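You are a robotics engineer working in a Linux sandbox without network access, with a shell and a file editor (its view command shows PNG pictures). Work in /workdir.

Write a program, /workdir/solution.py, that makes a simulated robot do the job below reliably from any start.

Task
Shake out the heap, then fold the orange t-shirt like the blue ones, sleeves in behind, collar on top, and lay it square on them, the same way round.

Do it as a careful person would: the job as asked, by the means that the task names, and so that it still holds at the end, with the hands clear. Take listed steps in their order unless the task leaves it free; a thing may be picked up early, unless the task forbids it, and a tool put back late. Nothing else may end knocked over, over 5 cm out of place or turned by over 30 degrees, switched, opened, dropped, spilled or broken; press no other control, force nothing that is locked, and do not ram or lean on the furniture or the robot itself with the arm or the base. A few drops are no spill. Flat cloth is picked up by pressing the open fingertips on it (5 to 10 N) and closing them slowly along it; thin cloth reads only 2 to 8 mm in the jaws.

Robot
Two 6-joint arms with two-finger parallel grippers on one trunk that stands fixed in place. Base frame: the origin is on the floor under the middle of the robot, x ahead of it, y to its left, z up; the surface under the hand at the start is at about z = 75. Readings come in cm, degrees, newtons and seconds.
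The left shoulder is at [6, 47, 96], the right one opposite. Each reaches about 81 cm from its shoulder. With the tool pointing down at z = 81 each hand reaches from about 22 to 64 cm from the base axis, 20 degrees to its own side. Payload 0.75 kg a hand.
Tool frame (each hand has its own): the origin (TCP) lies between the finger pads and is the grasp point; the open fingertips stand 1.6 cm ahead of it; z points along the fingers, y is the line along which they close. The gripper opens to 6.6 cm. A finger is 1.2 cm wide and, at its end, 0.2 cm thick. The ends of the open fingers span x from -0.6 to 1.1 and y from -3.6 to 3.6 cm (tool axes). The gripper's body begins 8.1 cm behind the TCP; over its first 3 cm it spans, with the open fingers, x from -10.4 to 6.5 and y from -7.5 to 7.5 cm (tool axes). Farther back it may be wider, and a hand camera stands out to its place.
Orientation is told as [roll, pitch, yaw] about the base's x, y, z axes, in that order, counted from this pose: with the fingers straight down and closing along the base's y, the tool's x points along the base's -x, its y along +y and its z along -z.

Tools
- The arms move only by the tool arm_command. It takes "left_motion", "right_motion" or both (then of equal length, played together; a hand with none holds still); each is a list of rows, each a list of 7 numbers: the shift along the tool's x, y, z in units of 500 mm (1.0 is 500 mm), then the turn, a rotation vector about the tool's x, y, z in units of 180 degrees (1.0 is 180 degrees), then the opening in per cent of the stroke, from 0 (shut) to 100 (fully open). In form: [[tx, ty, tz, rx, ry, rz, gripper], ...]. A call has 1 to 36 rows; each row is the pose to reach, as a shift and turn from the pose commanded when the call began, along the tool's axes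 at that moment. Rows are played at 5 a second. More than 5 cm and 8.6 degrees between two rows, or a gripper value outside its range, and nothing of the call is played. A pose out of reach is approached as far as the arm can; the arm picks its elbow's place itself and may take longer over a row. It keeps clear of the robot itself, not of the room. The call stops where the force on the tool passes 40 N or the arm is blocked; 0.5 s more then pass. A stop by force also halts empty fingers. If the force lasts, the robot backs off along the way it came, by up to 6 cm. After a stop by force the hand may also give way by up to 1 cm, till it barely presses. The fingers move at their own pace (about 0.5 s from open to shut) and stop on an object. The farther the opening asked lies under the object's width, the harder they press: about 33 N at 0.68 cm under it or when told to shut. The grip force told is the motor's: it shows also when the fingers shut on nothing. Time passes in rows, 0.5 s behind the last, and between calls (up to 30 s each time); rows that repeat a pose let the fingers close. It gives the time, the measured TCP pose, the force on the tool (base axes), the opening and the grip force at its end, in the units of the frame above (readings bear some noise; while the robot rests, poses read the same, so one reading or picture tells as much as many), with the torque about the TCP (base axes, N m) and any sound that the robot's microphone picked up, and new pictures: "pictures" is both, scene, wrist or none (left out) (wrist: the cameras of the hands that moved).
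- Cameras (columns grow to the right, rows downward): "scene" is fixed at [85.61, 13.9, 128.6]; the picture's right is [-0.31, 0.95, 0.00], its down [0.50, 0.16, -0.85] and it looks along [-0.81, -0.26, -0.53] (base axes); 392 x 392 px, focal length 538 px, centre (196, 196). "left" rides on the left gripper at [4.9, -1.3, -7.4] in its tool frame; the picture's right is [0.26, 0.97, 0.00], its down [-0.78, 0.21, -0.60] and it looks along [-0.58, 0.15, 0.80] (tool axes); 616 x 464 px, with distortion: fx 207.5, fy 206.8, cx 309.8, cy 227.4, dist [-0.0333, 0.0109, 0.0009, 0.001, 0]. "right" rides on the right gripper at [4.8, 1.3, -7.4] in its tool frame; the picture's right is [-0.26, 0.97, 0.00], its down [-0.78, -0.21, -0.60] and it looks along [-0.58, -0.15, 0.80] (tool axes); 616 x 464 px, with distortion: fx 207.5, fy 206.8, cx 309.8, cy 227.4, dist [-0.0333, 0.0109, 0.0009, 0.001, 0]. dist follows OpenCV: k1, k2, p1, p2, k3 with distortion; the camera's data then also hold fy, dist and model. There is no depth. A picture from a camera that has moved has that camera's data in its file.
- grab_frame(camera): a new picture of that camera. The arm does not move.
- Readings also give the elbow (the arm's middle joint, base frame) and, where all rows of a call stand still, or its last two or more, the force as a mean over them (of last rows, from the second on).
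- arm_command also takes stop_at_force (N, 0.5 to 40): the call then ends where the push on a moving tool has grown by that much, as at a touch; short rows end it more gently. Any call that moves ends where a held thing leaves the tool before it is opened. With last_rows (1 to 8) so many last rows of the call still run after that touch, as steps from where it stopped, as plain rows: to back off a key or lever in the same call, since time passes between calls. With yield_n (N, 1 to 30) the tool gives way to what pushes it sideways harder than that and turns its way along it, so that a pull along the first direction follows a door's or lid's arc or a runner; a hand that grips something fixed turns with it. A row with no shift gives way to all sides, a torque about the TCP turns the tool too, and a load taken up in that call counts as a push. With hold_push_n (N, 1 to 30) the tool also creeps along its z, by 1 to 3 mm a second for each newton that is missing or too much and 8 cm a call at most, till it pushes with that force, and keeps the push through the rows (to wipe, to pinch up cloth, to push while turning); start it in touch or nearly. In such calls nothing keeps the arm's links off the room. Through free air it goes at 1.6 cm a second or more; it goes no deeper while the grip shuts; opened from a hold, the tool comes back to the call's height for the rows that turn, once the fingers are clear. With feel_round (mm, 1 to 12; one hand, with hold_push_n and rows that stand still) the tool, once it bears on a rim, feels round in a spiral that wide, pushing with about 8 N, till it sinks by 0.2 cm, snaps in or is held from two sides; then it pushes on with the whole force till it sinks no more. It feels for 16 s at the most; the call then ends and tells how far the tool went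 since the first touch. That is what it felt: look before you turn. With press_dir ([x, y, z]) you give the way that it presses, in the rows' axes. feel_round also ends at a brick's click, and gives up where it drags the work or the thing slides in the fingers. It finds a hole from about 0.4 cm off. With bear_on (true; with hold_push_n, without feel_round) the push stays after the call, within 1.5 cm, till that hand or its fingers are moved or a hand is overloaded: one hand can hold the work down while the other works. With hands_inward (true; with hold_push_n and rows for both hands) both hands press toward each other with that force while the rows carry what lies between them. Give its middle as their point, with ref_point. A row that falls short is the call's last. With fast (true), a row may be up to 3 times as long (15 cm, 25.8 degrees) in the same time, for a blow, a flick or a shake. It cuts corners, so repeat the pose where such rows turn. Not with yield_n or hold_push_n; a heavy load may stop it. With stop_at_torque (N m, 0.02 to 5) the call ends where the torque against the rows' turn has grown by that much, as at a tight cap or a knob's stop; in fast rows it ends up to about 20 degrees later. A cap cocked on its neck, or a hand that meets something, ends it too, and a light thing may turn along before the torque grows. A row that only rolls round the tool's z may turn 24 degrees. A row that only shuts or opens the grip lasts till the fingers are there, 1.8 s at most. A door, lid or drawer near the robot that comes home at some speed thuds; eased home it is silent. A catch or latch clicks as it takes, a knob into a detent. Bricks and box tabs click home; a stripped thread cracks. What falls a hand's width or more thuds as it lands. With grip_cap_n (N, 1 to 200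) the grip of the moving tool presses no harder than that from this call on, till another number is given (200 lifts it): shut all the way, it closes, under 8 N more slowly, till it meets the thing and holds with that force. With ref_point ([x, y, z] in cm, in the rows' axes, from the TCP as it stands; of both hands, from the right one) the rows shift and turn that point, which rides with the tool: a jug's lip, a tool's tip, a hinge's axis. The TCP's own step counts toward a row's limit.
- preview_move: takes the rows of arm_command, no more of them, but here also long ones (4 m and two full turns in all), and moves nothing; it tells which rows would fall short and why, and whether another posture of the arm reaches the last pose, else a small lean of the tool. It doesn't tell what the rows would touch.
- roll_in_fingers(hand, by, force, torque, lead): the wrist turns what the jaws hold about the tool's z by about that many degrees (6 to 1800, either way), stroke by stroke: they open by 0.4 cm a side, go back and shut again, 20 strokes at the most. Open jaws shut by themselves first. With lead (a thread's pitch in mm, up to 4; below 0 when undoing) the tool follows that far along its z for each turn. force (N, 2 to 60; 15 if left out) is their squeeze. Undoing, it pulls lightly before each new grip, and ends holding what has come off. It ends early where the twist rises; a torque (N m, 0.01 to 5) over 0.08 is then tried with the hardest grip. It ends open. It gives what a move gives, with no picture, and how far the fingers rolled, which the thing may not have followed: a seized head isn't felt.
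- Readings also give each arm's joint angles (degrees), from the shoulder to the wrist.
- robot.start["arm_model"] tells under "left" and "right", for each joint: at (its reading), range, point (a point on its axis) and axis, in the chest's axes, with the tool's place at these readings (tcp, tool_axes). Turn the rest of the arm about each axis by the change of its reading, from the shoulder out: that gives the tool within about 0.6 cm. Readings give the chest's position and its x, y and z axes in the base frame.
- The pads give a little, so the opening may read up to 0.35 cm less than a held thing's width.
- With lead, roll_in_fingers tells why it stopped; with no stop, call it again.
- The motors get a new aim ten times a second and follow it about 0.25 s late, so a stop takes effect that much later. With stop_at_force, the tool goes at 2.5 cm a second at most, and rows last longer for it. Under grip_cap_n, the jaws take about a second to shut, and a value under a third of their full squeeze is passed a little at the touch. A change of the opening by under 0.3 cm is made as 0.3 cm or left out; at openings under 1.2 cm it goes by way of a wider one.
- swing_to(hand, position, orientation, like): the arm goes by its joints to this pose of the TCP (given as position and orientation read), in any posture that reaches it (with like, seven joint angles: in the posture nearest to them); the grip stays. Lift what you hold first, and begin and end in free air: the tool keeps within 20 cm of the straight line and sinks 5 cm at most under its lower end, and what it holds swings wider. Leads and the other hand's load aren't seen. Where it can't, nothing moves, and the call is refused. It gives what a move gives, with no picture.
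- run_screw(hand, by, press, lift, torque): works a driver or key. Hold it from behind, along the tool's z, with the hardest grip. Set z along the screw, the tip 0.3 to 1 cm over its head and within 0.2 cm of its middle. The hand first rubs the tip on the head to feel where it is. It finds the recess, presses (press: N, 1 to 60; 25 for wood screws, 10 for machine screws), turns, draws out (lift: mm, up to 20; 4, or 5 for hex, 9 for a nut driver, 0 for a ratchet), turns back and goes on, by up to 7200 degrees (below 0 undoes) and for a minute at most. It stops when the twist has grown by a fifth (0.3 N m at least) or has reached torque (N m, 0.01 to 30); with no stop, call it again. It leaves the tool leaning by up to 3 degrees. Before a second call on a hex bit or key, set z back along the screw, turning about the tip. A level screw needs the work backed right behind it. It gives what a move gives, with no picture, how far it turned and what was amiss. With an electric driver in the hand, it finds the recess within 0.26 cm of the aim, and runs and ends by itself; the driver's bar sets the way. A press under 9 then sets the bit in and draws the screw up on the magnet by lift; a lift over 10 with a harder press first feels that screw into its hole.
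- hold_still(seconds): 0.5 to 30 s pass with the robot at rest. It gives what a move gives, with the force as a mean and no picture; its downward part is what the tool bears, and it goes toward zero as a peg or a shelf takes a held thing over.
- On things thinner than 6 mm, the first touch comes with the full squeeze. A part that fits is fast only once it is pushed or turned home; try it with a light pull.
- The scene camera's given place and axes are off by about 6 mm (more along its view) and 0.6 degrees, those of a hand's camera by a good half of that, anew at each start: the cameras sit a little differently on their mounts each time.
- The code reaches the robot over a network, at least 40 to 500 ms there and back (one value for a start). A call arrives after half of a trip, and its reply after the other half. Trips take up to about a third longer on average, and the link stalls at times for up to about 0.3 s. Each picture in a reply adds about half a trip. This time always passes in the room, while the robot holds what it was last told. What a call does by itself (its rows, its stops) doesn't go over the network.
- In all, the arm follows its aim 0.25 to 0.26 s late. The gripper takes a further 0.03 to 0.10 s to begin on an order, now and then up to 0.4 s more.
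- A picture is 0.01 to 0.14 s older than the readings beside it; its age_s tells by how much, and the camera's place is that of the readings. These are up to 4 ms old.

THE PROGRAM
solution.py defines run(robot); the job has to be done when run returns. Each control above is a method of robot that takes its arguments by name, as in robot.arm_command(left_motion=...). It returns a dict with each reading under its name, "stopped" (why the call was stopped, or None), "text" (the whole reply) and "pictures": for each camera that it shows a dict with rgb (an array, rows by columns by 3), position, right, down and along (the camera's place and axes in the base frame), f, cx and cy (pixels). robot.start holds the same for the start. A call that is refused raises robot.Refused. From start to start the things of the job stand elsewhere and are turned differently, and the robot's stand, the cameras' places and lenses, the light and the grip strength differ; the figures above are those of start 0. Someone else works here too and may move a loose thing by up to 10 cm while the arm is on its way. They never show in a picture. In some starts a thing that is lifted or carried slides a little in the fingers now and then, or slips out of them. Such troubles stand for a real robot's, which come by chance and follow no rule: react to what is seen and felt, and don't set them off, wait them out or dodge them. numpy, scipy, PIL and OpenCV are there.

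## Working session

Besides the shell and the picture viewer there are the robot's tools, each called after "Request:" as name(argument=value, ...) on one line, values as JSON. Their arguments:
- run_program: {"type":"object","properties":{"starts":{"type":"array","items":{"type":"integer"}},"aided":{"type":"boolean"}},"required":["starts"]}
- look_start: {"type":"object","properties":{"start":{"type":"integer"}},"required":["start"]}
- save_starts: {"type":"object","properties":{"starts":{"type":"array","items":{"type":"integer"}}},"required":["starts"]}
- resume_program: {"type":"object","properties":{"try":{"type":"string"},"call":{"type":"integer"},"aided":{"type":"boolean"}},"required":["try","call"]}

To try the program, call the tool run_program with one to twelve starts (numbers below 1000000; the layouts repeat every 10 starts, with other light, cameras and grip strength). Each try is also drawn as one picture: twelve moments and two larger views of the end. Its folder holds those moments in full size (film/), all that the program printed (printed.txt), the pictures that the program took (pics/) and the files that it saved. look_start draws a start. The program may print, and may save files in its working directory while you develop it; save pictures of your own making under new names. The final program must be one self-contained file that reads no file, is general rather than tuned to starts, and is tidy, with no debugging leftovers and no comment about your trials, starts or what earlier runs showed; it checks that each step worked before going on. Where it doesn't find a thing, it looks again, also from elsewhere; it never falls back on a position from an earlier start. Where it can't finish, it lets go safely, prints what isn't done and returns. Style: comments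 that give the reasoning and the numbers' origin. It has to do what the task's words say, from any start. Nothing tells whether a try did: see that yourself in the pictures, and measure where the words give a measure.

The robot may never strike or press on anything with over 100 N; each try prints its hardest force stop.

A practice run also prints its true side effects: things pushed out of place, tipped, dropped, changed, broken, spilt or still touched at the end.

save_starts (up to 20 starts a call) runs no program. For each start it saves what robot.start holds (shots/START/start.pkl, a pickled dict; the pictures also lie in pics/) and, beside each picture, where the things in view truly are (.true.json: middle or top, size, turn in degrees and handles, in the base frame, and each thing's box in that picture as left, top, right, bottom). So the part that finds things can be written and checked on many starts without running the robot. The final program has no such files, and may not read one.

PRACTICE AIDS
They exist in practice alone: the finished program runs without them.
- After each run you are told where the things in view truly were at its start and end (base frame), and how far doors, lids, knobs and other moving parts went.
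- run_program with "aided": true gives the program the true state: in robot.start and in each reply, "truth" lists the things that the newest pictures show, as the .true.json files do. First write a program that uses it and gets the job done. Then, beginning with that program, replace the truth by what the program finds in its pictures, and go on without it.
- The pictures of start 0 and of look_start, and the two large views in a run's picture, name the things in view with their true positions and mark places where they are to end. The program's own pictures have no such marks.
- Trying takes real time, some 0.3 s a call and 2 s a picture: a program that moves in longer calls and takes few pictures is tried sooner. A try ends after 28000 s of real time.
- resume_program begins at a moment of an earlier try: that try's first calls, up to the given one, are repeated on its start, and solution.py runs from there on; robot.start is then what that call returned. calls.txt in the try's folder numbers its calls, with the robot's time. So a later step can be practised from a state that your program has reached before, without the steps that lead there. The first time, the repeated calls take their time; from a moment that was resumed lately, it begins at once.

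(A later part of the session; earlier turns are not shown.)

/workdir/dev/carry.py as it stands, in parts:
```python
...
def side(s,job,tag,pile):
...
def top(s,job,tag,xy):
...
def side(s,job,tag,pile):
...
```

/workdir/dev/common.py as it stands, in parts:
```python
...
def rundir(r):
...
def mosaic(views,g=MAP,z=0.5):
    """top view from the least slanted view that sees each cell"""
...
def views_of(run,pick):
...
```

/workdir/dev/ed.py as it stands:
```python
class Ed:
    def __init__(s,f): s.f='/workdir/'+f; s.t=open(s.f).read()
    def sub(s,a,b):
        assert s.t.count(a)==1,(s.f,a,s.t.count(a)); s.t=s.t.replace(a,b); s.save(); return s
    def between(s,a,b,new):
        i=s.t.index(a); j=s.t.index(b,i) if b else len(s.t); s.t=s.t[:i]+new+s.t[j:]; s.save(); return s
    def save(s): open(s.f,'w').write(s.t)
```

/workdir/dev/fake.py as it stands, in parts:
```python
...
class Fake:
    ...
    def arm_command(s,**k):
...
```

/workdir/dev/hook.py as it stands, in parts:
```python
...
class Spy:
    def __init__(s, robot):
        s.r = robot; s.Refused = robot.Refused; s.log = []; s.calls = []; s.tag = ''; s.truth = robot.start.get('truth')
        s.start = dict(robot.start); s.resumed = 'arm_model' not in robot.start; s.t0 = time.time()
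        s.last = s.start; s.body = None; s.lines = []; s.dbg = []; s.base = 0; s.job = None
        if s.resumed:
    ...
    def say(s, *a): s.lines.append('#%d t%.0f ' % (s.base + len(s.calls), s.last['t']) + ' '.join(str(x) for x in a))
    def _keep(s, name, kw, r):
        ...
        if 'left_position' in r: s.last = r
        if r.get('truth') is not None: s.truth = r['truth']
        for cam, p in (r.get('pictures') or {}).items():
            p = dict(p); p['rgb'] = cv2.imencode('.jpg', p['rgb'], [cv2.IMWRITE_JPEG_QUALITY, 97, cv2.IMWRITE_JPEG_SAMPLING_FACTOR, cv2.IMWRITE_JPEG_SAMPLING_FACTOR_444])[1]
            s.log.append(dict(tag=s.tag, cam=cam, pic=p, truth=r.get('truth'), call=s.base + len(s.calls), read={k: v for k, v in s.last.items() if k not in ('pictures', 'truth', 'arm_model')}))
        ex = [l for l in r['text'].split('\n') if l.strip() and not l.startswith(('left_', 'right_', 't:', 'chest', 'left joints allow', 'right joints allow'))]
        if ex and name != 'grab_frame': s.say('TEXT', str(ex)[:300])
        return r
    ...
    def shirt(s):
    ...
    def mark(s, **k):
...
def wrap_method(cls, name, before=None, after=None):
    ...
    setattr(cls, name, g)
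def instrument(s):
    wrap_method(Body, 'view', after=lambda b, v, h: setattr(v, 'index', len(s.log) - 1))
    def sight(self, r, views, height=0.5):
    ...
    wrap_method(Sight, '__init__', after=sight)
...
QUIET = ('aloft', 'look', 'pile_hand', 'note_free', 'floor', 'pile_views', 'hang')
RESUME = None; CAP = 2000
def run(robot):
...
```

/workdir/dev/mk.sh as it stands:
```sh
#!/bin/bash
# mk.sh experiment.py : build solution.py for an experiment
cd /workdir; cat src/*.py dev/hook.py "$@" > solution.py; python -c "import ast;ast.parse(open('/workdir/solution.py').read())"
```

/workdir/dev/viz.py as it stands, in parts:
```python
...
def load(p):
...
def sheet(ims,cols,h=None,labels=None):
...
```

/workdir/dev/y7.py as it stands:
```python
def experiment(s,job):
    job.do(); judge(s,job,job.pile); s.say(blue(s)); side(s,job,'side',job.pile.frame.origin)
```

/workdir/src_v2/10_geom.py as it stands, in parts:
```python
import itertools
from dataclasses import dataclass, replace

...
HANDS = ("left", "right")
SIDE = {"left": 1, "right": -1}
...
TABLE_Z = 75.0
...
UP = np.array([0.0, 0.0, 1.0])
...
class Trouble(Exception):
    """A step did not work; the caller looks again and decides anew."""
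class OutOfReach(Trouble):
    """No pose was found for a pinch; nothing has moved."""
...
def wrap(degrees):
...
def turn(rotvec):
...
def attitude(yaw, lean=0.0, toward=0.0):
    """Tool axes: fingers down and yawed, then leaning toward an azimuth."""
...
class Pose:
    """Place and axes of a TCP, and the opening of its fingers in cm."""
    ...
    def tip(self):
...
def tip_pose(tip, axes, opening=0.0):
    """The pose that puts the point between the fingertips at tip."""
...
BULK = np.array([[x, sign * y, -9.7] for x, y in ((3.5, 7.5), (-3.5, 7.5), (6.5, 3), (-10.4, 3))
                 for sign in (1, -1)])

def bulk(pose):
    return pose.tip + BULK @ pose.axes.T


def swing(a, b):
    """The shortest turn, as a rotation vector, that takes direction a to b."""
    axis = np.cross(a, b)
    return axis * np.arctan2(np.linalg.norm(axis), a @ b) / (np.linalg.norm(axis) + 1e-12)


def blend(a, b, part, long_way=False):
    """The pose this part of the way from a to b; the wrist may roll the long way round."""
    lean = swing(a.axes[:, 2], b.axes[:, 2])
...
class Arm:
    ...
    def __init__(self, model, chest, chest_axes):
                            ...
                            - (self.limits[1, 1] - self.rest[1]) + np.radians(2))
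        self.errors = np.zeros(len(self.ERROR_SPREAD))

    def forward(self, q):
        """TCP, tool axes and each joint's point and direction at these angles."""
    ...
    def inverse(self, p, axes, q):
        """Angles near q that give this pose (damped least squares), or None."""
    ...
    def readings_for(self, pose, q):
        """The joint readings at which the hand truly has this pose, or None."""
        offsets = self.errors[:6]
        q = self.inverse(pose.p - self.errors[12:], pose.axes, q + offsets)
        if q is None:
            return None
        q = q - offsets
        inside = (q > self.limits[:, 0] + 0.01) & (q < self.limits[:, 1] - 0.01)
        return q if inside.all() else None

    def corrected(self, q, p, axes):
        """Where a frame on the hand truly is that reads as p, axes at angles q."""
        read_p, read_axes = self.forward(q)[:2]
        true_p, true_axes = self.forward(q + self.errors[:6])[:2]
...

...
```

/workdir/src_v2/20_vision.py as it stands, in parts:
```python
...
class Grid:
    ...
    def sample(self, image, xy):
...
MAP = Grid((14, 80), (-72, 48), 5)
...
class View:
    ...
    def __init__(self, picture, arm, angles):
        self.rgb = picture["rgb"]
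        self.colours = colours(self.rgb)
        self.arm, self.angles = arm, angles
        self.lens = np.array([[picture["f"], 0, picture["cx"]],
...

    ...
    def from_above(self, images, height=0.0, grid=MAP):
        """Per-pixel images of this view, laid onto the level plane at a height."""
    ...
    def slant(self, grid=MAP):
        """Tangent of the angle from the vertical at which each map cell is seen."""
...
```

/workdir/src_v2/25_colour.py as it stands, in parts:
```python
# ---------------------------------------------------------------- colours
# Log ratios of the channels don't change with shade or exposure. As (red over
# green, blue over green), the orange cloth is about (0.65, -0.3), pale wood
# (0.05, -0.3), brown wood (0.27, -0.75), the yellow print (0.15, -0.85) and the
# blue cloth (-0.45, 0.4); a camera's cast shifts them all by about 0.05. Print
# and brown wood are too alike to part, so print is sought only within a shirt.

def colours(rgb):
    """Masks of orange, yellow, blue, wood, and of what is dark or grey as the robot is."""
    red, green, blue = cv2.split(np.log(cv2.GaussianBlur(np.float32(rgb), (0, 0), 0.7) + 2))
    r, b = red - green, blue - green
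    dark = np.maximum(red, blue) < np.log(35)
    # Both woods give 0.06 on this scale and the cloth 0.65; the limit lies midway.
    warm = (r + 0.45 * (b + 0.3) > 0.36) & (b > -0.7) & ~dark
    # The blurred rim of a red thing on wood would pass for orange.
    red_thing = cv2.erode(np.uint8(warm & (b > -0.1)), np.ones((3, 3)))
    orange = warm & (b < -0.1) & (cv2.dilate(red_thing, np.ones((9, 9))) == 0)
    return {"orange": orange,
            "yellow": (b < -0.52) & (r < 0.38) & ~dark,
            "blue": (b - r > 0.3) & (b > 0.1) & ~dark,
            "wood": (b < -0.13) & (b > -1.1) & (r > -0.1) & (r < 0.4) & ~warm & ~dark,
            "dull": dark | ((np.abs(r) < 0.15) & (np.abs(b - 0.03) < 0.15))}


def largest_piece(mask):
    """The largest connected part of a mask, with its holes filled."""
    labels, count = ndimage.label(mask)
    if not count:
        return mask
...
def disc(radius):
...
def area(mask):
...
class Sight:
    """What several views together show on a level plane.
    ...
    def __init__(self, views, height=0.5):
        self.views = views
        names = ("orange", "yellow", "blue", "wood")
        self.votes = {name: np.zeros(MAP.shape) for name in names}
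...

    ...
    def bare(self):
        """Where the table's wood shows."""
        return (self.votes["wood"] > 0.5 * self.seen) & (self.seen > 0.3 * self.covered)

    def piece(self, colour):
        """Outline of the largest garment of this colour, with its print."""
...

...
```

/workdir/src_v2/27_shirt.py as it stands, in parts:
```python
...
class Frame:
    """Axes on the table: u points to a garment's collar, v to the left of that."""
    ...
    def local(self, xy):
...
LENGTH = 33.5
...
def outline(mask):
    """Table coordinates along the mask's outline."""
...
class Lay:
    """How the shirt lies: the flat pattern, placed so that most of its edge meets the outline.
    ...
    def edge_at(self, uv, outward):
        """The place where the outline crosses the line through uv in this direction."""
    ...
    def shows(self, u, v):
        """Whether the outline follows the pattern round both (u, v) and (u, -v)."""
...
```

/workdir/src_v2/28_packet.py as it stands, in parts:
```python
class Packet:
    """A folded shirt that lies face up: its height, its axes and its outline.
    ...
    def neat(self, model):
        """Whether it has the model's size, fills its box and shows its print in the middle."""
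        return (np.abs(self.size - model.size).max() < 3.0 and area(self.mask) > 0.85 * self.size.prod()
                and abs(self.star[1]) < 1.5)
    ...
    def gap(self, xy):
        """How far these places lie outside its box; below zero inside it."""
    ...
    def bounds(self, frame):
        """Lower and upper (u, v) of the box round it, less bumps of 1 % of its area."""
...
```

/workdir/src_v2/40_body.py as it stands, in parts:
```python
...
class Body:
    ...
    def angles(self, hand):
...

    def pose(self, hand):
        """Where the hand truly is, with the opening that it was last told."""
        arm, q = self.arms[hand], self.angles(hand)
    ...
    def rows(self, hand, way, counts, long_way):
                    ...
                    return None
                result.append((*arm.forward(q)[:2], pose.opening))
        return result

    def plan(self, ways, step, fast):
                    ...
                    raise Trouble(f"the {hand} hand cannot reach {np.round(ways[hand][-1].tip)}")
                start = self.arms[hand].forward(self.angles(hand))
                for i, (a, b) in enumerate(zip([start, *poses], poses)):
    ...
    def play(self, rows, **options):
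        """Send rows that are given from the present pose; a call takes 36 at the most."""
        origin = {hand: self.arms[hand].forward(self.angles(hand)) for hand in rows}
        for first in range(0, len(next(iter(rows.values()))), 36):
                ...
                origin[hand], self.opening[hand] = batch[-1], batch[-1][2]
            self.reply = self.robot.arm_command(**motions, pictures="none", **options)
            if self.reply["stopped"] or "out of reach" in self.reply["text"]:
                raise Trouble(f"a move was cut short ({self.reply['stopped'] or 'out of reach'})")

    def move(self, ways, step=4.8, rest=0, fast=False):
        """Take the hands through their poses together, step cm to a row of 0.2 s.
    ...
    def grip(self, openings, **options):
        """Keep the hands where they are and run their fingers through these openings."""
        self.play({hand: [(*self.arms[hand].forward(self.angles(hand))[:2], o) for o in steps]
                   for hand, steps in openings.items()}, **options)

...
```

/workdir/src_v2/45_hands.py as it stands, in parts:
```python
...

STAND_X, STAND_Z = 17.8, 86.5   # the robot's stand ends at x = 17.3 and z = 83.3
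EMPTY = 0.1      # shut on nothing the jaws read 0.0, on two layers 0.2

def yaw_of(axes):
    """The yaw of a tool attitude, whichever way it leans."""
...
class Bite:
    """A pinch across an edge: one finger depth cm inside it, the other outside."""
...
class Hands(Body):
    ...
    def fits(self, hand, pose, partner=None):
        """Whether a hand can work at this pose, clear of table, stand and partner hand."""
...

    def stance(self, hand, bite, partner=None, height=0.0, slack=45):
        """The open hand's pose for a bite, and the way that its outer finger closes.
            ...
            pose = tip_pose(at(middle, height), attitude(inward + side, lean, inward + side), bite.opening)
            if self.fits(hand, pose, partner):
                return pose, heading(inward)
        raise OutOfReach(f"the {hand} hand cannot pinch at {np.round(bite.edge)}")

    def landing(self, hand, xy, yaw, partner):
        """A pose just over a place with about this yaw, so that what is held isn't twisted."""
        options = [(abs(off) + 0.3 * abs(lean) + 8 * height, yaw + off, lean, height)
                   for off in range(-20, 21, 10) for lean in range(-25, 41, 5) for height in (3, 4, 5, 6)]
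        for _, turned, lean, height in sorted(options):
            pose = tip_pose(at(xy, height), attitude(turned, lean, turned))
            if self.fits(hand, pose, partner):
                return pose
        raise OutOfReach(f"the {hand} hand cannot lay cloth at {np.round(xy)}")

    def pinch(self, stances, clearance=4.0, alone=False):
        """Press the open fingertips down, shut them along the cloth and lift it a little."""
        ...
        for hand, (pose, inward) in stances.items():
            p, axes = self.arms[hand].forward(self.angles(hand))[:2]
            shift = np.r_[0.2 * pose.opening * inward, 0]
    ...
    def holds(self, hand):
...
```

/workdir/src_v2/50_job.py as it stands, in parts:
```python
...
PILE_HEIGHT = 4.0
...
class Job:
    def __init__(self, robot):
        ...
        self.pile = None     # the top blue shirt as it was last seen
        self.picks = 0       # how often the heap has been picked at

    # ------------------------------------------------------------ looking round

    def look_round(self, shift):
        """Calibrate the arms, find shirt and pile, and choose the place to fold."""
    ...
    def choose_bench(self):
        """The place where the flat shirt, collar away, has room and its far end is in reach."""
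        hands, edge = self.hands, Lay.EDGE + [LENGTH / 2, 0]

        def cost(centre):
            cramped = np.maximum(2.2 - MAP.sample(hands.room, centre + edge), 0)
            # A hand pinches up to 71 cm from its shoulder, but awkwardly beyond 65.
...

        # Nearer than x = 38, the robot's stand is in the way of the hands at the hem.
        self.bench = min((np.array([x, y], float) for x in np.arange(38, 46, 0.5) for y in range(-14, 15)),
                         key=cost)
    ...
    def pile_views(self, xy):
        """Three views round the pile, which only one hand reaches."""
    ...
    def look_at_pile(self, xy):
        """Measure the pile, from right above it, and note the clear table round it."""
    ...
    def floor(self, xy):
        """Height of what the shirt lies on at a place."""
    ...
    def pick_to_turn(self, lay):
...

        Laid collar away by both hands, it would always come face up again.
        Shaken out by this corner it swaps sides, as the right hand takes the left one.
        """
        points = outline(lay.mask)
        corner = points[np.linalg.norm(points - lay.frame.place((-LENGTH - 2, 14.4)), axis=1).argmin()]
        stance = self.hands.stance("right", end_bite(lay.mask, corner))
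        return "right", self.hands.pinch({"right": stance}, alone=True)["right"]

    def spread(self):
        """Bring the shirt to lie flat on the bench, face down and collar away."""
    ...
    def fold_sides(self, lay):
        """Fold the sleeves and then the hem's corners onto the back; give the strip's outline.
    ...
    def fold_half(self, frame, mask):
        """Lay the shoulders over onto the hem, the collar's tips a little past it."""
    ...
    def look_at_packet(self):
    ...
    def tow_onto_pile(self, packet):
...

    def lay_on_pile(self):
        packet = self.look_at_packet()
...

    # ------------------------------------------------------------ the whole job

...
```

```bash
cd /workdir; python - <<'E'
exec(open('/workdir/dev/ed.py').read())
g=Ed('src/10_geom.py')
g.sub('''def bulk(pose):
    return pose.tip + BULK @ pose.axes.T
''','''def bulk(pose):
    return pose.tip + BULK @ pose.axes.T


def stand_lack(p, axes):
    """How far a hand that reads as p, axes has to rise before the robot lets it near its stand.

    The stand ends at x = 17.3 and z = 83.3; the robot keeps 3 cm above it.
    """
    x, _, z = bulk(Pose(p, axes)).T
    return max(0.0, (86.5 - 5 * np.maximum(x - 17.8, 0) - z).max())
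''')
g.between('''        offsets = self.errors[:6]
        q = self.inverse''','''    def corrected''','''        offsets = self.errors[:6]
        # A joint that has come to rest at its stop may stay there.
        low = np.minimum(self.limits[:, 0] + 0.01, q - 0.002)
        high = np.maximum(self.limits[:, 1] - 0.01, q + 0.002)
        q = self.inverse(pose.p - self.errors[12:], pose.axes, q + offsets)
        if q is None:
            return None
        q = q - offsets
        return q if ((q > low) & (q < high)).all() else None

''')
g.sub("import itertools\n","import contextlib\nimport itertools\n")
b=Ed('src/40_body.py')
b.sub('''                result.append((*arm.forward(q)[:2], pose.opening))
''','''                p, axes = arm.forward(q)[:2]
                result.append((p + stand_lack(p, axes) * UP, axes, pose.opening))
''')
b.sub('''    def pose(self, hand):
''','''    def reading(self, hand):
        """Place and axes of the TCP as the robot has them."""
        return self.arms[hand].forward(self.angles(hand))[:2]

    def pose(self, hand):
''')
b.sub("start = self.arms[hand].forward(self.angles(hand))","start = self.reading(hand)")
b.sub("origin = {hand: self.arms[hand].forward(self.angles(hand)) for hand in rows}","origin = {hand: self.reading(hand) for hand in rows}")
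b.sub('''{hand: [(*self.arms[hand].forward(self.angles(hand))[:2], o) for o in steps]
                   for hand''','''{hand: [(*self.reading(hand), opening) for opening in steps]
                   for hand''')
b.sub('''            self.reply = self.robot.arm_command(**motions, pictures="none", **options)
''','''            try:
                self.reply = self.robot.arm_command(**motions, pictures="none", **options)
            except self.robot.Refused as refusal:
                raise Trouble(f"a move was refused ({refusal})") from refusal
''')
h=Ed('src/45_hands.py')
h.sub("STAND_X, STAND_Z = 17.8, 86.5   # the robot's stand ends at x = 17.3 and z = 83.3\n","")
h.between('''        if q is None:
            return False
        # The robot guards''','''    def stance''','''        return q is not None and stand_lack(*arm.forward(q)[:2]) == 0

''')
h.sub("p, axes = self.arms[hand].forward(self.angles(hand))[:2]","p, axes = self.reading(hand)")
h.between('''        """A pose just over a place''','''            if self.fits(hand, pose, partner):
                return pose
        raise OutOfReach(f"the {hand} hand cannot lay''','''        """A pose just over a place with about this yaw, so that what is held isn't twisted.

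        Near the robot's stand the hand has to stay higher, or tilt away from it.
        """
        options = [(abs(off) + 0.3 * abs(lean) + 8 * height + tilt, yaw + off, lean, height, tilt)
                   for off in range(-20, 21, 10) for lean in range(-25, 41, 5)
                   for height in (3, 4, 5, 6) for tilt in (0, 12, 24)]
        for _, turned, lean, height, tilt in sorted(options):
            pose = tip_pose(at(xy, height), turn([0, np.radians(tilt), 0]) @ attitude(turned, lean, turned))
''')
h.t+='''
    def rise(self, hand):
        """Open a hand and take it straight up. This needs no plan, so it can always be done."""
        p, axes = self.reading(hand)
        with contextlib.suppress(Trouble):
            self.play({hand: [(p + 3 * max(row, 0) * UP, axes, 4.0) for row in range(-1, 5)]})
'''
h.save()
j=Ed('src/50_job.py')
j.sub('''cramped = np.maximum(2.2 - MAP.sample(hands.room, centre + edge), 0)''','''cramped = np.maximum(margin - MAP.sample(hands.room, centre + edge), 0)''')
j.sub('''        hands, edge = self.hands, Lay.EDGE + [LENGTH / 2, 0]
''','''        hands, edge = self.hands, Lay.EDGE + [LENGTH / 2, 0]
        # The shirt lands within 1.5 cm of its aim, and at the collar a finger goes 1 cm beyond it.
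        margin = np.where(Lay.EDGE[:, 0] > -2, 3.0, 2.2)
''')
j.sub('''        # Nearer than x = 38, the robot's stand is in the way of the hands at the hem.
        self.bench = min((np.array([x, y], float) for x in np.arange(38, 46, 0.5)''','''        # Nearer than x = 37, the robot's stand is in the way of the hands at the hem.
        self.bench = min((np.array([x, y], float) for x in np.arange(37, 46, 0.5)''')
j.between('''        points = outline(lay.mask)
        corner =''','''        return "right", self.hands.pinch''','''        edge = lay.edge_at((2.0 - LENGTH, 12.4), (0, 1))
        stance = self.hands.stance("right", Bite(edge, lay.frame.angle - 90, 2.5, 3.5))
''')
j.between('''    # ------------------------------------------------------------ the whole job''',None,'''    def check_pile(self):
        """The shirt has to be neat, square on the pile, and to hide the blue ones under it."""
        pile = self.pile
        self.shirt = pile.frame.origin
        views = self.pile_views(self.shirt)
        packet = Packet(views, "orange", PILE_HEIGHT + np.arange(1, 5, 0.5))
        edges = packet.bounds(pile.frame) - np.outer([-0.5, 0.5], pile.size)
        # Blue beside the packet would show that the pile is no longer where it was measured.
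        beside = Sight(views, PILE_HEIGHT - 0.5).piece("blue") & (packet.gap(MAP.xy) > 2.5)
        if not packet.neat(pile):
            raise Trouble("the shirt has not stayed neat")
        if np.abs(edges).max() > 2.0 or abs(wrap(packet.frame.angle - pile.frame.angle)) > 10 or area(beside) > 6:
            raise Trouble("the shirt does not lie square on the pile")

    # ------------------------------------------------------------ the whole job

    def recover(self, trouble):
        print(f"Trying again: {trouble}.")
        self.let_go_safely()

    def let_go_safely(self):
        """Put down what the hands hold, open them and take them up."""
        hands = self.hands
        held = {hand: hands.pose(hand) for hand in HANDS if hands.holds(hand)}
        if held:
            with contextlib.suppress(Trouble):
                hands.move({hand: [tip_pose(at(pose.tip[:2], self.floor(pose.tip[:2]) + 3),
                                            attitude(yaw_of(pose.axes)))]
                            for hand, pose in held.items()}, step=3)
        for hand in HANDS:
            if hand in held or hands.pose(hand).tip[2] < TABLE_Z + 15:
                hands.rise(hand)

    def get_bearings(self):
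        """Look round, and from other places if that fails."""
        for shift in ((0, 0, 0), (4, 0, 3), (-2, 0, 5)):
            try:
                return self.look_round(shift)
            except Trouble as trouble:
                last = trouble
                print(f"Trying again: {trouble}.")
        raise last

    def do(self):
        """Whatever goes wrong, the shirt can be taken up as a heap and begun again."""
        self.get_bearings()
        for attempts_left in range(4, -1, -1):
            try:
                self.step = "shaking the shirt out"
                lay = self.spread()
                self.step = "folding the shirt"
                self.fold_half(lay.frame, self.fold_sides(lay))
                packet = self.look_at_packet()
                self.step = "laying the shirt square on the pile"
                self.look_at_pile(self.pile.frame.origin)
                self.tow_onto_pile(packet)
                return self.check_pile()
            except Trouble as trouble:
                if not attempts_left:
                    raise
                self.recover(trouble)
''')
j.between('''    def lay_on_pile(self):''','''    def check_pile''','')
j.sub('''        self.picks = 0       # how often the heap has been picked at
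''','''        self.picks = 0       # how often the heap has been picked at
        self.step = "finding the shirt and the pile"
''')
p=Ed('src/28_packet.py')
p.sub('''< 3.0 and area(self.mask) > 0.85''','''< 2.3 and area(self.mask) > 0.86''')
E
python dev/t16.py "range(10)" "[(0,0,0),(1.2,-1,4),(-1.2,1,-4),(1,1.2,0),(-1.5,-1,3)]"
```

```text
0 [42.5  0. ] (0, 0, 0) 
0 [42.5  0. ] (1.2, -1, 4) 
0 [42.5  0. ] (-1.2, 1, -4) !!turn the right hand cannot pinch at [27. 16.]
0 [42.5  0. ] (1, 1.2, 0) 
0 [42.5  0. ] (-1.5, -1, 3) 
1 [42.  0.] (0, 0, 0) 
1 [42.  0.] (1.2, -1, 4) 
1 [42.  0.] (-1.2, 1, -4) !!turn the right hand cannot pinch at [27. 16.]
1 [42.  0.] (1, 1.2, 0) 
1 [42.  0.] (-1.5, -1, 3) 
2 [42.5  0. ] (0, 0, 0) 
2 [42.5  0. ] (1.2, -1, 4) 
2 [42.5  0. ] (-1.2, 1, -4) !!turn the right hand cannot pinch at [27. 16.]
2 [42.5  0. ] (1, 1.2, 0) 
2 [42.5  0. ] (-1.5, -1, 3) 
3 [38.5 -4. ] (0, 0, 0) 
3 [38.5 -4. ] (1.2, -1, 4) 
3 [38.5 -4. ] (-1.2, 1, -4) 
3 [38.5 -4. ] (1, 1.2, 0) !!hang the left hand cannot pinch at [53.  8.]
3 [38.5 -4. ] (-1.5, -1, 3) 
4 [39.5 -3. ] (0, 0, 0) 
4 [39.5 -3. ] (1.2, -1, 4) 
4 [39.5 -3. ] (-1.2, 1, -4) 
4 [39.5 -3. ] (1, 1.2, 0) !!half the left hand cannot pinch at [57.  4.]
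4 [39.5 -3. ] (-1.5, -1, 3) 
5 [38.5 -5. ] (0, 0, 0) 
5 [38.5 -5. ] (1.2, -1, 4) 
5 [38.5 -5. ] (-1.2, 1, -4) 
5 [38.5 -5. ] (1, 1.2, 0) 
5 [38.5 -5. ] (-1.5, -1, 3) 
6 [42.  0.] (0, 0, 0) 
6 [42.  0.] (1.2, -1, 4) 
6 [42.  0.] (-1.2, 1, -4) !!turn the right hand cannot pinch at [27. 16.]
6 [42.  0.] (1, 1.2, 0) 
6 [42.  0.] (-1.5, -1, 3) 
7 [39. -4.] (0, 0, 0) 
7 [39. -4.] (1.2, -1, 4) 
7 [39. -4.] (-1.2, 1, -4) 
7 [39. -4.] (1, 1.2, 0) !!hang the left hand cannot pinch at [53.  8.]
7 [39. -4.] (-1.5, -1, 3) 
8 [44.5  0. ] (0, 0, 0) 
8 [44.5  0. ] (1.2, -1, 4) 
8 [44.5  0. ] (-1.2, 1, -4) 
8 [44.5  0. ] (1, 1.2, 0) 
8 [44.5  0. ] (-1.5, -1, 3) 
9 [ 37. -11.] (0, 0, 0) 
9 [ 37. -11.] (1.2, -1, 4) 
9 [ 37. -11.] (-1.2, 1, -4) 
9 [ 37. -11.] (1, 1.2, 0) 
9 [ 37. -11.] (-1.5, -1, 3) 
```

```bash
cd /workdir; python - <<'E'
exec(open('/workdir/dev/ed.py').read())
j=Ed('src/50_job.py')
j.between('''        Laid collar away by both hands, it would''','''    def spread''','''        Laid collar away by both hands, it would always come face up again.
        Shaken out by the corner across from the hand, it swaps sides.
        """
        corners = {hand: lay.edge_at((2.0 - LENGTH, -12.4 * side), (0, -side)) for hand, side in SIDE.items()}
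        hand = min(HANDS, key=lambda h: np.linalg.norm(corners[h] - self.hands.arms[h].shoulder[:2]))
        stance = self.hands.stance(hand, Bite(corners[hand], lay.frame.angle + 90 * SIDE[hand], 2.5, 3.5))
        return hand, self.hands.pinch({hand: stance}, alone=True)[hand]

''')
E
cat > dev/t17.py <<'E'
exec(open('/workdir/dev/common.py').read())
ims=[]
for k in (8,3,9):
    V=views_of('035_start2%d'%k,lambda L:L[:12]); o=mosaic(V,MAP,0.3); f=pickle.load(open('/workdir/dev/free%d.pkl'%k,'rb'))
    f=cv2.morphologyEx(np.uint8(f),cv2.MORPH_CLOSE,disc(0.8))>0
    o[~f]=(o[~f]*0.5+np.array([128,0,128])).astype(np.uint8); ims.append(o[60:,60:500])
cv2.imwrite('/workdir/pics/a.png',sheet(ims,3,labels=['8','3','9']))
E
python dev/t17.py;  python dev/t16.py "[0,1,5,9]" "[(0,0,0),(-1.2,1,-4),(-1.5,-1,3)]"
```

```text
0 [42.5  0. ] (0, 0, 0) 
0 [42.5  0. ] (-1.2, 1, -4) 
0 [42.5  0. ] (-1.5, -1, 3) 
1 [42.  0.] (0, 0, 0) 
1 [42.  0.] (-1.2, 1, -4) 
1 [42.  0.] (-1.5, -1, 3) 
5 [38.5 -5. ] (0, 0, 0) 
5 [38.5 -5. ] (-1.2, 1, -4) 
5 [38.5 -5. ] (-1.5, -1, 3) 
9 [ 37. -11.] (0, 0, 0) 
9 [ 37. -11.] (-1.2, 1, -4) 
9 [ 37. -11.] (-1.5, -1, 3) 
```

View /workdir/pics/a.png

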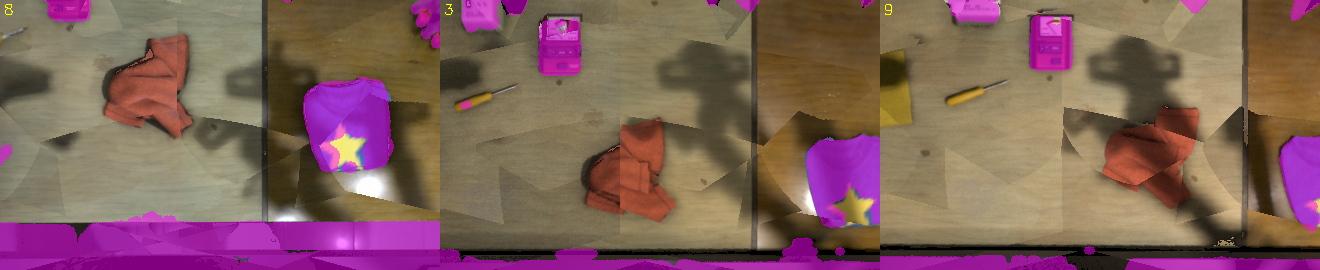

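```bash
cd /workdir; cat > dev/t18.py <<'E'
exec(open('/workdir/dev/common.py').read())
import json
for n in range(10):
    t=json.load(open(glob.glob('/workdir/shots/%d/pics/*scene*.true.json'%n)[0]))['things']
    print(n,[(x['name'][:9],[round(c) for c in x['centre'][:2]]) for x in t if 't-shirt' not in x['name'] and 'button' not in x['name']])
for run in ['023_start1%d'%k for k in range(10)]+['035_start2%d'%k for k in range(10)]:
    V=views_of(run,lambda L:L[:12]); out=[]
    for v in (V[0],V[6]):
        red,green,blue=cv2.split(np.log(cv2.GaussianBlur(np.float32(v.rgb),(0,0),.7)+2))
        r,b,g,ok=v.from_above([red-green,blue-green,green,v.clear])
        m=(ok>.99)&(v.slant()<1.3)&(MAP.xy[...,0]>25)&(MAP.xy[...,0]<60)&(np.abs(MAP.xy[...,1])<22)
        o=m&(r>0.4); m&=(r<0.3)&(g>np.log(35))
        out.append('r %.2f b %.2f (%.2f..%.2f) g %3.0f'%(np.median(r[m]),np.median(b[m]),*np.percentile(b[m],[5,95]),np.exp(np.median(g[m])))+(' or %.2f %.2f'%(np.median(r[o]),np.median(b[o])) if o.sum()>200 else ' '*14))
    print(run[-2:],' | '.join(out))
E
python dev/t18.py
```

```text
0 [('screwdriv', [59, 26]), ('battery t', [69, 12]), ('charger s', [75, 29]), ('duster', [59, 48])]
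1 []
2 [('screwdriv', [59, 36])]
3 [('battery t', [59, 12]), ('screwdriv', [49, 26]), ('artificia', [53, -62]), ('charger s', [65, 29]), ('tub lid', [81, -49]), ('rechargea', [73, 13]), ('battery c', [68, 27]), ('green box', [75, 13])]
4 [('screwdriv', [54, 21])]
5 [('battery t', [59, 12]), ('screwdriv', [49, 26]), ('charger s', [65, 29]), ('rechargea', [73, 13]), ('battery c', [68, 27]), ('green box', [75, 13])]
6 [('screwdriv', [59, 36]), ('battery t', [69, 22])]
7 [('screwdriv', [49, 26]), ('battery t', [59, 12]), ('charger s', [65, 29])]
8 [('screwdriv', [59, 36]), ('battery t', [69, 22])]
9 [('screwdriv', [49, 16]), ('battery t', [59, 2])]
10 r 0.12 b -0.29 (-0.32..-0.24) g 145 or 0.65 -0.28 | r 0.06 b -0.27 (-0.30..-0.23) g 140 or 0.67 -0.32
11 r 0.05 b -0.28 (-0.32..-0.23) g 130 or 0.61 -0.28 | r 0.04 b -0.29 (-0.34..-0.24) g 146 or 0.63 -0.32
12 r 0.08 b -0.31 (-0.90..-0.24) g 148 or 0.63 -0.32 | r 0.01 b -0.27 (-0.69..-0.21) g 164 or 0.57 -0.29
13 r 0.07 b -0.26 (-0.30..-0.23) g 138 or 0.64 -0.27 | r 0.08 b -0.29 (-0.33..-0.26) g 130 or 0.67 -0.32
14 r 0.08 b -0.27 (-0.30..-0.23) g 143 or 0.64 -0.28 | r 0.07 b -0.30 (-0.33..-0.26) g 162 or 0.67 -0.34
15 r 0.05 b -0.27 (-0.30..-0.24) g 148 or 0.60 -0.28 | r 0.09 b -0.34 (-0.37..-0.30) g 165 or 0.68 -0.37
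16 r 0.08 b -0.29 (-0.83..-0.23) g 174 or 0.61 -0.28 | r 0.08 b -0.31 (-0.83..-0.25) g 122 or 0.66 -0.32
17 r 0.07 b -0.30 (-0.33..-0.27) g 161 or 0.62 -0.32 | r 0.10 b -0.32 (-0.35..-0.27) g 155 or 0.68 -0.35
18 r 0.09 b -0.32 (-0.80..-0.26) g 145 or 0.64 -0.33 | r 0.09 b -0.33 (-0.72..-0.27) g 117 or 0.67 -0.34
19 r 0.04 b -0.30 (-0.33..-0.25) g 137 or 0.63 -0.35 | r 0.04 b -0.30 (-0.33..-0.23) g 132 or 0.66 -0.36
20 r 0.09 b -0.31 (-0.35..-0.26) g 155 or 0.63 -0.31 | r 0.07 b -0.32 (-0.36..-0.28) g 150 or 0.68 -0.37
21 r -0.01 b -0.23 (-0.27..-0.18) g 182 or 0.54 -0.23 | r 0.07 b -0.28 (-0.33..-0.23) g 137 or 0.67 -0.31
22 r 0.08 b -0.29 (-0.81..-0.23) g 155 or 0.63 -0.29 | r 0.09 b -0.30 (-0.36..-0.25) g 148 or 0.66 -0.32
23 r 0.10 b -0.29 (-0.33..-0.25) g 111 or 0.67 -0.30 | r 0.12 b -0.33 (-0.37..-0.29) g 125 or 0.71 -0.36
24 r 0.10 b -0.31 (-0.35..-0.28) g 172 or 0.64 -0.35 | r 0.09 b -0.33 (-0.37..-0.30) g 165 or 0.70 -0.40
25 r 0.06 b -0.25 (-0.28..-0.23) g 173 or 0.60 -0.27 | r 0.07 b -0.29 (-0.33..-0.25) g 165 or 0.65 -0.33
26 r 0.09 b -0.31 (-0.85..-0.24) g 165 or 0.61 -0.32 | r 0.13 b -0.34 (-0.39..-0.29) g 145 or 0.69 -0.37
27 r 0.03 b -0.24 (-0.28..-0.21) g 169 or 0.58 -0.26 | r 0.08 b -0.25 (-0.29..-0.21) g 147 or 0.66 -0.28
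28 r 0.05 b -0.21 (-0.75..-0.14) g 149 or 0.61 -0.22 | r 0.02 b -0.20 (-0.66..-0.14) g 145 or 0.58 -0.20
29 r 0.11 b -0.28 (-0.31..-0.23) g 162 or 0.70 -0.33 | r 0.13 b -0.29 (-0.33..-0.22) g 141 or 0.76 -0.35
```

```bash
cd /workdir; cat > dev/t19.py <<'E'
exec(open('/workdir/dev/common.py').read())
for run in ['035_start2%d'%k for k in (0,1,3,8,9)]:
    log=pickle.load(open(rundir(run)+'/log.pkl','rb')); res={'left':[],'right':[]}
    for l in log[:90]:
        if l['cam']=='scene': continue
        rgb=cv2.imdecode(l['pic']['rgb'],1)
        red,green,blue=cv2.split(np.log(cv2.GaussianBlur(np.float32(rgb),(0,0),.7)+2)); r,b=red-green,blue-green
        dark=np.maximum(red,blue)<np.log(35)
        pale=(np.abs(r-0.07)<0.17)&(np.abs(b+0.29)<0.19)&~dark
        res[l['cam']].append((np.median(r[pale]),np.median(b[pale]),pale.mean()))
    for c,a in res.items():
        a=np.array(a); print(run,c,'median',np.median(a,0),'min',a.min(0),'max',a.max(0))
E
python dev/t19.py
```

```text
035_start20 left median [ 0.09 -0.31  0.27] min [ 0.08 -0.32  0.18] max [ 0.09 -0.3   0.42]
035_start20 right median [ 0.08 -0.32  0.22] min [ 0.07 -0.33  0.08] max [ 0.14 -0.31  0.31]
035_start21 left median [-0.01 -0.23  0.29] min [-0.02 -0.25  0.16] max [ 0.01 -0.22  0.43]
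035_start21 right median [ 0.08 -0.28  0.23] min [ 0.07 -0.33  0.08] max [ 0.16 -0.27  0.32]
035_start23 left median [ 0.1  -0.28  0.29] min [ 0.09 -0.28  0.2 ] max [ 0.1  -0.27  0.4 ]
035_start23 right median [ 0.11 -0.32  0.21] min [ 0.1  -0.33  0.07] max [ 0.15 -0.3   0.33]
035_start28 left median [ 0.04 -0.19  0.25] min [ 0.03 -0.2   0.21] max [ 0.04 -0.18  0.4 ]
035_start28 right median [ 0.01 -0.19  0.23] min [ 0.   -0.37  0.15] max [ 0.14 -0.18  0.32]
035_start29 left median [ 0.12 -0.29  0.27] min [ 0.11 -0.3   0.22] max [ 0.12 -0.28  0.39]
035_start29 right median [ 0.13 -0.28  0.21] min [ 0.12 -0.3   0.05] max [ 0.18 -0.27  0.35]
```

```bash
cd /workdir; python - <<'E'
exec(open('/workdir/dev/ed.py').read())
c=Ed('src/25_colour.py')
c.between('''# Log ratios of the channels''','''    # Both woods give''','''# Log ratios of the channels don't change with shade or exposure. As (red over
# green, blue over green), the orange cloth is about (0.65, -0.3), pale wood
# (0.07, -0.29), brown wood (0.27, -0.75), the yellow print (0.15, -0.85) and the
# blue cloth (-0.45, 0.4). Print and brown wood are too alike to part, so print
# is sought only within a shirt.

PALE_WOOD = np.array([0.07, -0.29])


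def log_ratios(rgb):
    """Each pixel's two ratios, and where it is too dark for them to mean anything."""
    red, green, blue = cv2.split(np.log(cv2.GaussianBlur(np.float32(rgb), (0, 0), 0.7) + 2))
    return np.dstack([red - green, blue - green]), np.maximum(red, blue) < np.log(35)


def colour_cast(rgb):
    """How far light and camera shift the ratios (up to 0.1), going by the pale table top."""
    ratios, dark = log_ratios(rgb)
    pale = (np.abs(ratios - PALE_WOOD).max(-1) < 0.18) & ~dark
    return np.median(ratios[pale], axis=0) - PALE_WOOD if pale.mean() > 0.1 else np.zeros(2)


def colours(rgb, cast):
    """Masks of the shirts' colours, the two woods, and what is dark or grey as the robot is."""
    ratios, dark = log_ratios(rgb)
    r, b = np.moveaxis(ratios - cast, -1, 0)
''')
c.sub('''    return {"orange": orange,''','''    wood = (b < -0.13) & (b > -1.1) & (r > -0.1) & (r < 0.4) & ~warm & ~dark
    return {"orange": orange,''')
c.sub('''            "wood": (b < -0.13) & (b > -1.1) & (r > -0.1) & (r < 0.4) & ~warm & ~dark,
''','''            "wood": wood,
            "brown": wood & (b < -0.5),
''')
c.sub('''("orange", "yellow", "blue", "wood")''','''("orange", "yellow", "blue", "wood", "brown")''')
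c.between('''        """Where the table's wood shows."""''','''    def piece''','''        """Where the table's wood shows. A brown patch under 5 cm wide is a yellowish thing."""
        brown = np.uint8(self.votes["brown"] > 0.5 * self.seen)
        wide = cv2.morphologyEx(cv2.morphologyEx(brown, cv2.MORPH_CLOSE, disc(1.5)), cv2.MORPH_OPEN, disc(2.5))
        thing = (brown > 0) & (cv2.dilate(wide, disc(2.5)) == 0)
        return (self.votes["wood"] > 0.5 * self.seen) & (self.seen > 0.3 * self.covered) & ~thing

''')
v=Ed('src/20_vision.py')
v.sub('''        self.colours = colours(self.rgb)
''','''        if arm.cast is None:
            arm.cast = colour_cast(self.rgb)
        self.colours = colours(self.rgb, arm.cast)
''')
g=Ed('src/10_geom.py')
g.sub('''        self.errors = np.zeros(len(self.ERROR_SPREAD))
''','''        self.errors = np.zeros(len(self.ERROR_SPREAD))
        self.cast = None    # its camera's colour cast, from its first picture
''')
E
rm dev/free?.pkl; python dev/t16.py "range(10)" "[(0,0,0)]"; sed -i 's/for k in (8,3,9)/for k in (8,3,9,4,0,5)/' dev/t17.py; python dev/t17.py; grep -n "colours(" dev/*.py | head
```

```text
0 [42.5  0. ] (0, 0, 0) 
1 [42.  0.] (0, 0, 0) 
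2 [42.5  0. ] (0, 0, 0) 
3 [38.5 -4. ] (0, 0, 0) 
4 [39.5 -3. ] (0, 0, 0) 
5 [38.5 -5. ] (0, 0, 0) 
6 [42.  0.] (0, 0, 0) 
7 [39. -4.] (0, 0, 0) 
8 [42.5  0. ] (0, 0, 0) 
9 [ 37. -11.] (0, 0, 0) Traceback (most recent call last):
  File "/workdir/dev/t17.py", line 7, in <module>
    cv2.imwrite('/workdir/pics/a.png',sheet(ims,3,labels=['8','3','9']))
                                      ~~~~~^^^^^^^^^^^^^^^^^^^^^^^^^^^^
  File "/workdir/dev/viz.py", line 34, in sheet
    if labels: cv2.putText(o,str(labels[k]),(c*W+3,r*H+14),0,0.5,(0,255,255),1)
                                 ~~~~~~^^^
IndexError: list index out of range
```

View /workdir/pics/a.png

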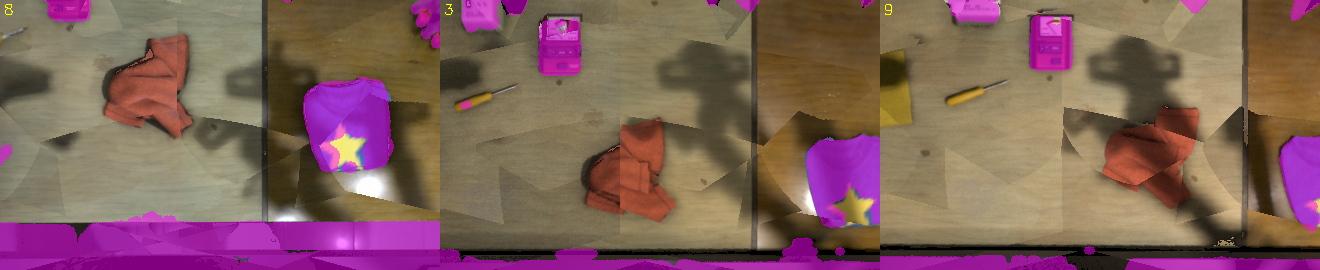

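```bash
cd /workdir; sed -i "s/labels=\['8','3','9'\]/labels=list('839405')/" dev/t17.py; python dev/t17.py
```

```text
(no output)
```

View /workdir/pics/a.png

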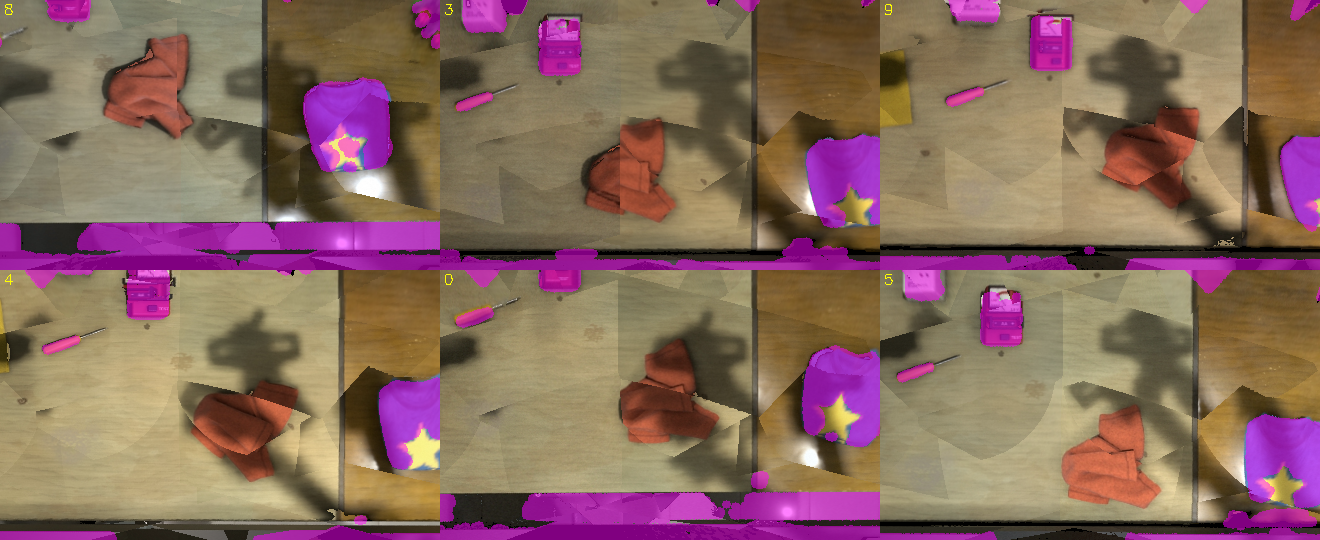

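```bash
cd /workdir; python - <<'E'
exec(open('/workdir/dev/ed.py').read())
h=Ed('dev/hook.py')
h.sub("CAP = 2000","CAP = 3000")
h.sub("        if r.get('truth') is not None: s.truth = r['truth']\n","""        if r.get('truth') is not None:
            s.truth = r['truth']
            for t in s.truth:
                if 'blue' in t.get('name', '') and t['centre'][2] > 77: s.blue = t
""")
h.sub("s.base = 0; s.job = None","s.base = 0; s.job = None; s.blue = None")
h.t+='''
def verdict(s, job):
    t, b = s.shirt(), s.blue
    if not t or not b: return
    F = Frame(np.array(b['centre'][:2]), b['yaw'] + 90)
    s.say('TRUE corners', F.local(np.array(t['corners'])[:, :2]).round(1).tolist(), 'neck', F.local(t['neck'][:2]), 'top', t['top_z'], 'pile seen', F.local(job.pile.frame.origin), '%.0f' % wrap(job.pile.frame.angle - F.angle))
_pb = Packet.bounds
def checked(s, job):
    def after(self, r, views, colour, heights):
        if colour == 'orange' and heights[0] > 4:
            pile = job.pile; s.mark(poly=pile.corners())
            s.say('edges', (self.bounds(pile.frame) - np.outer([-.5, .5], pile.size)).ravel(), 'turn %.0f' % wrap(self.frame.angle - pile.frame.angle)); verdict(s, job)
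    wrap_method(Packet, '__init__', after=after)
'''
h.sub("    instrument(s)\n","    instrument(s); checked(s, job)\n")
open('/workdir/dev/y7.py','w').write('''def experiment(s,job):
    try: job.do()
    finally: job.let_go_safely()
    side(s,job,'side',job.pile.frame.origin)
''')
E
dev/mk.sh dev/carry.py dev/y7.py
```

```text
(no output)
```

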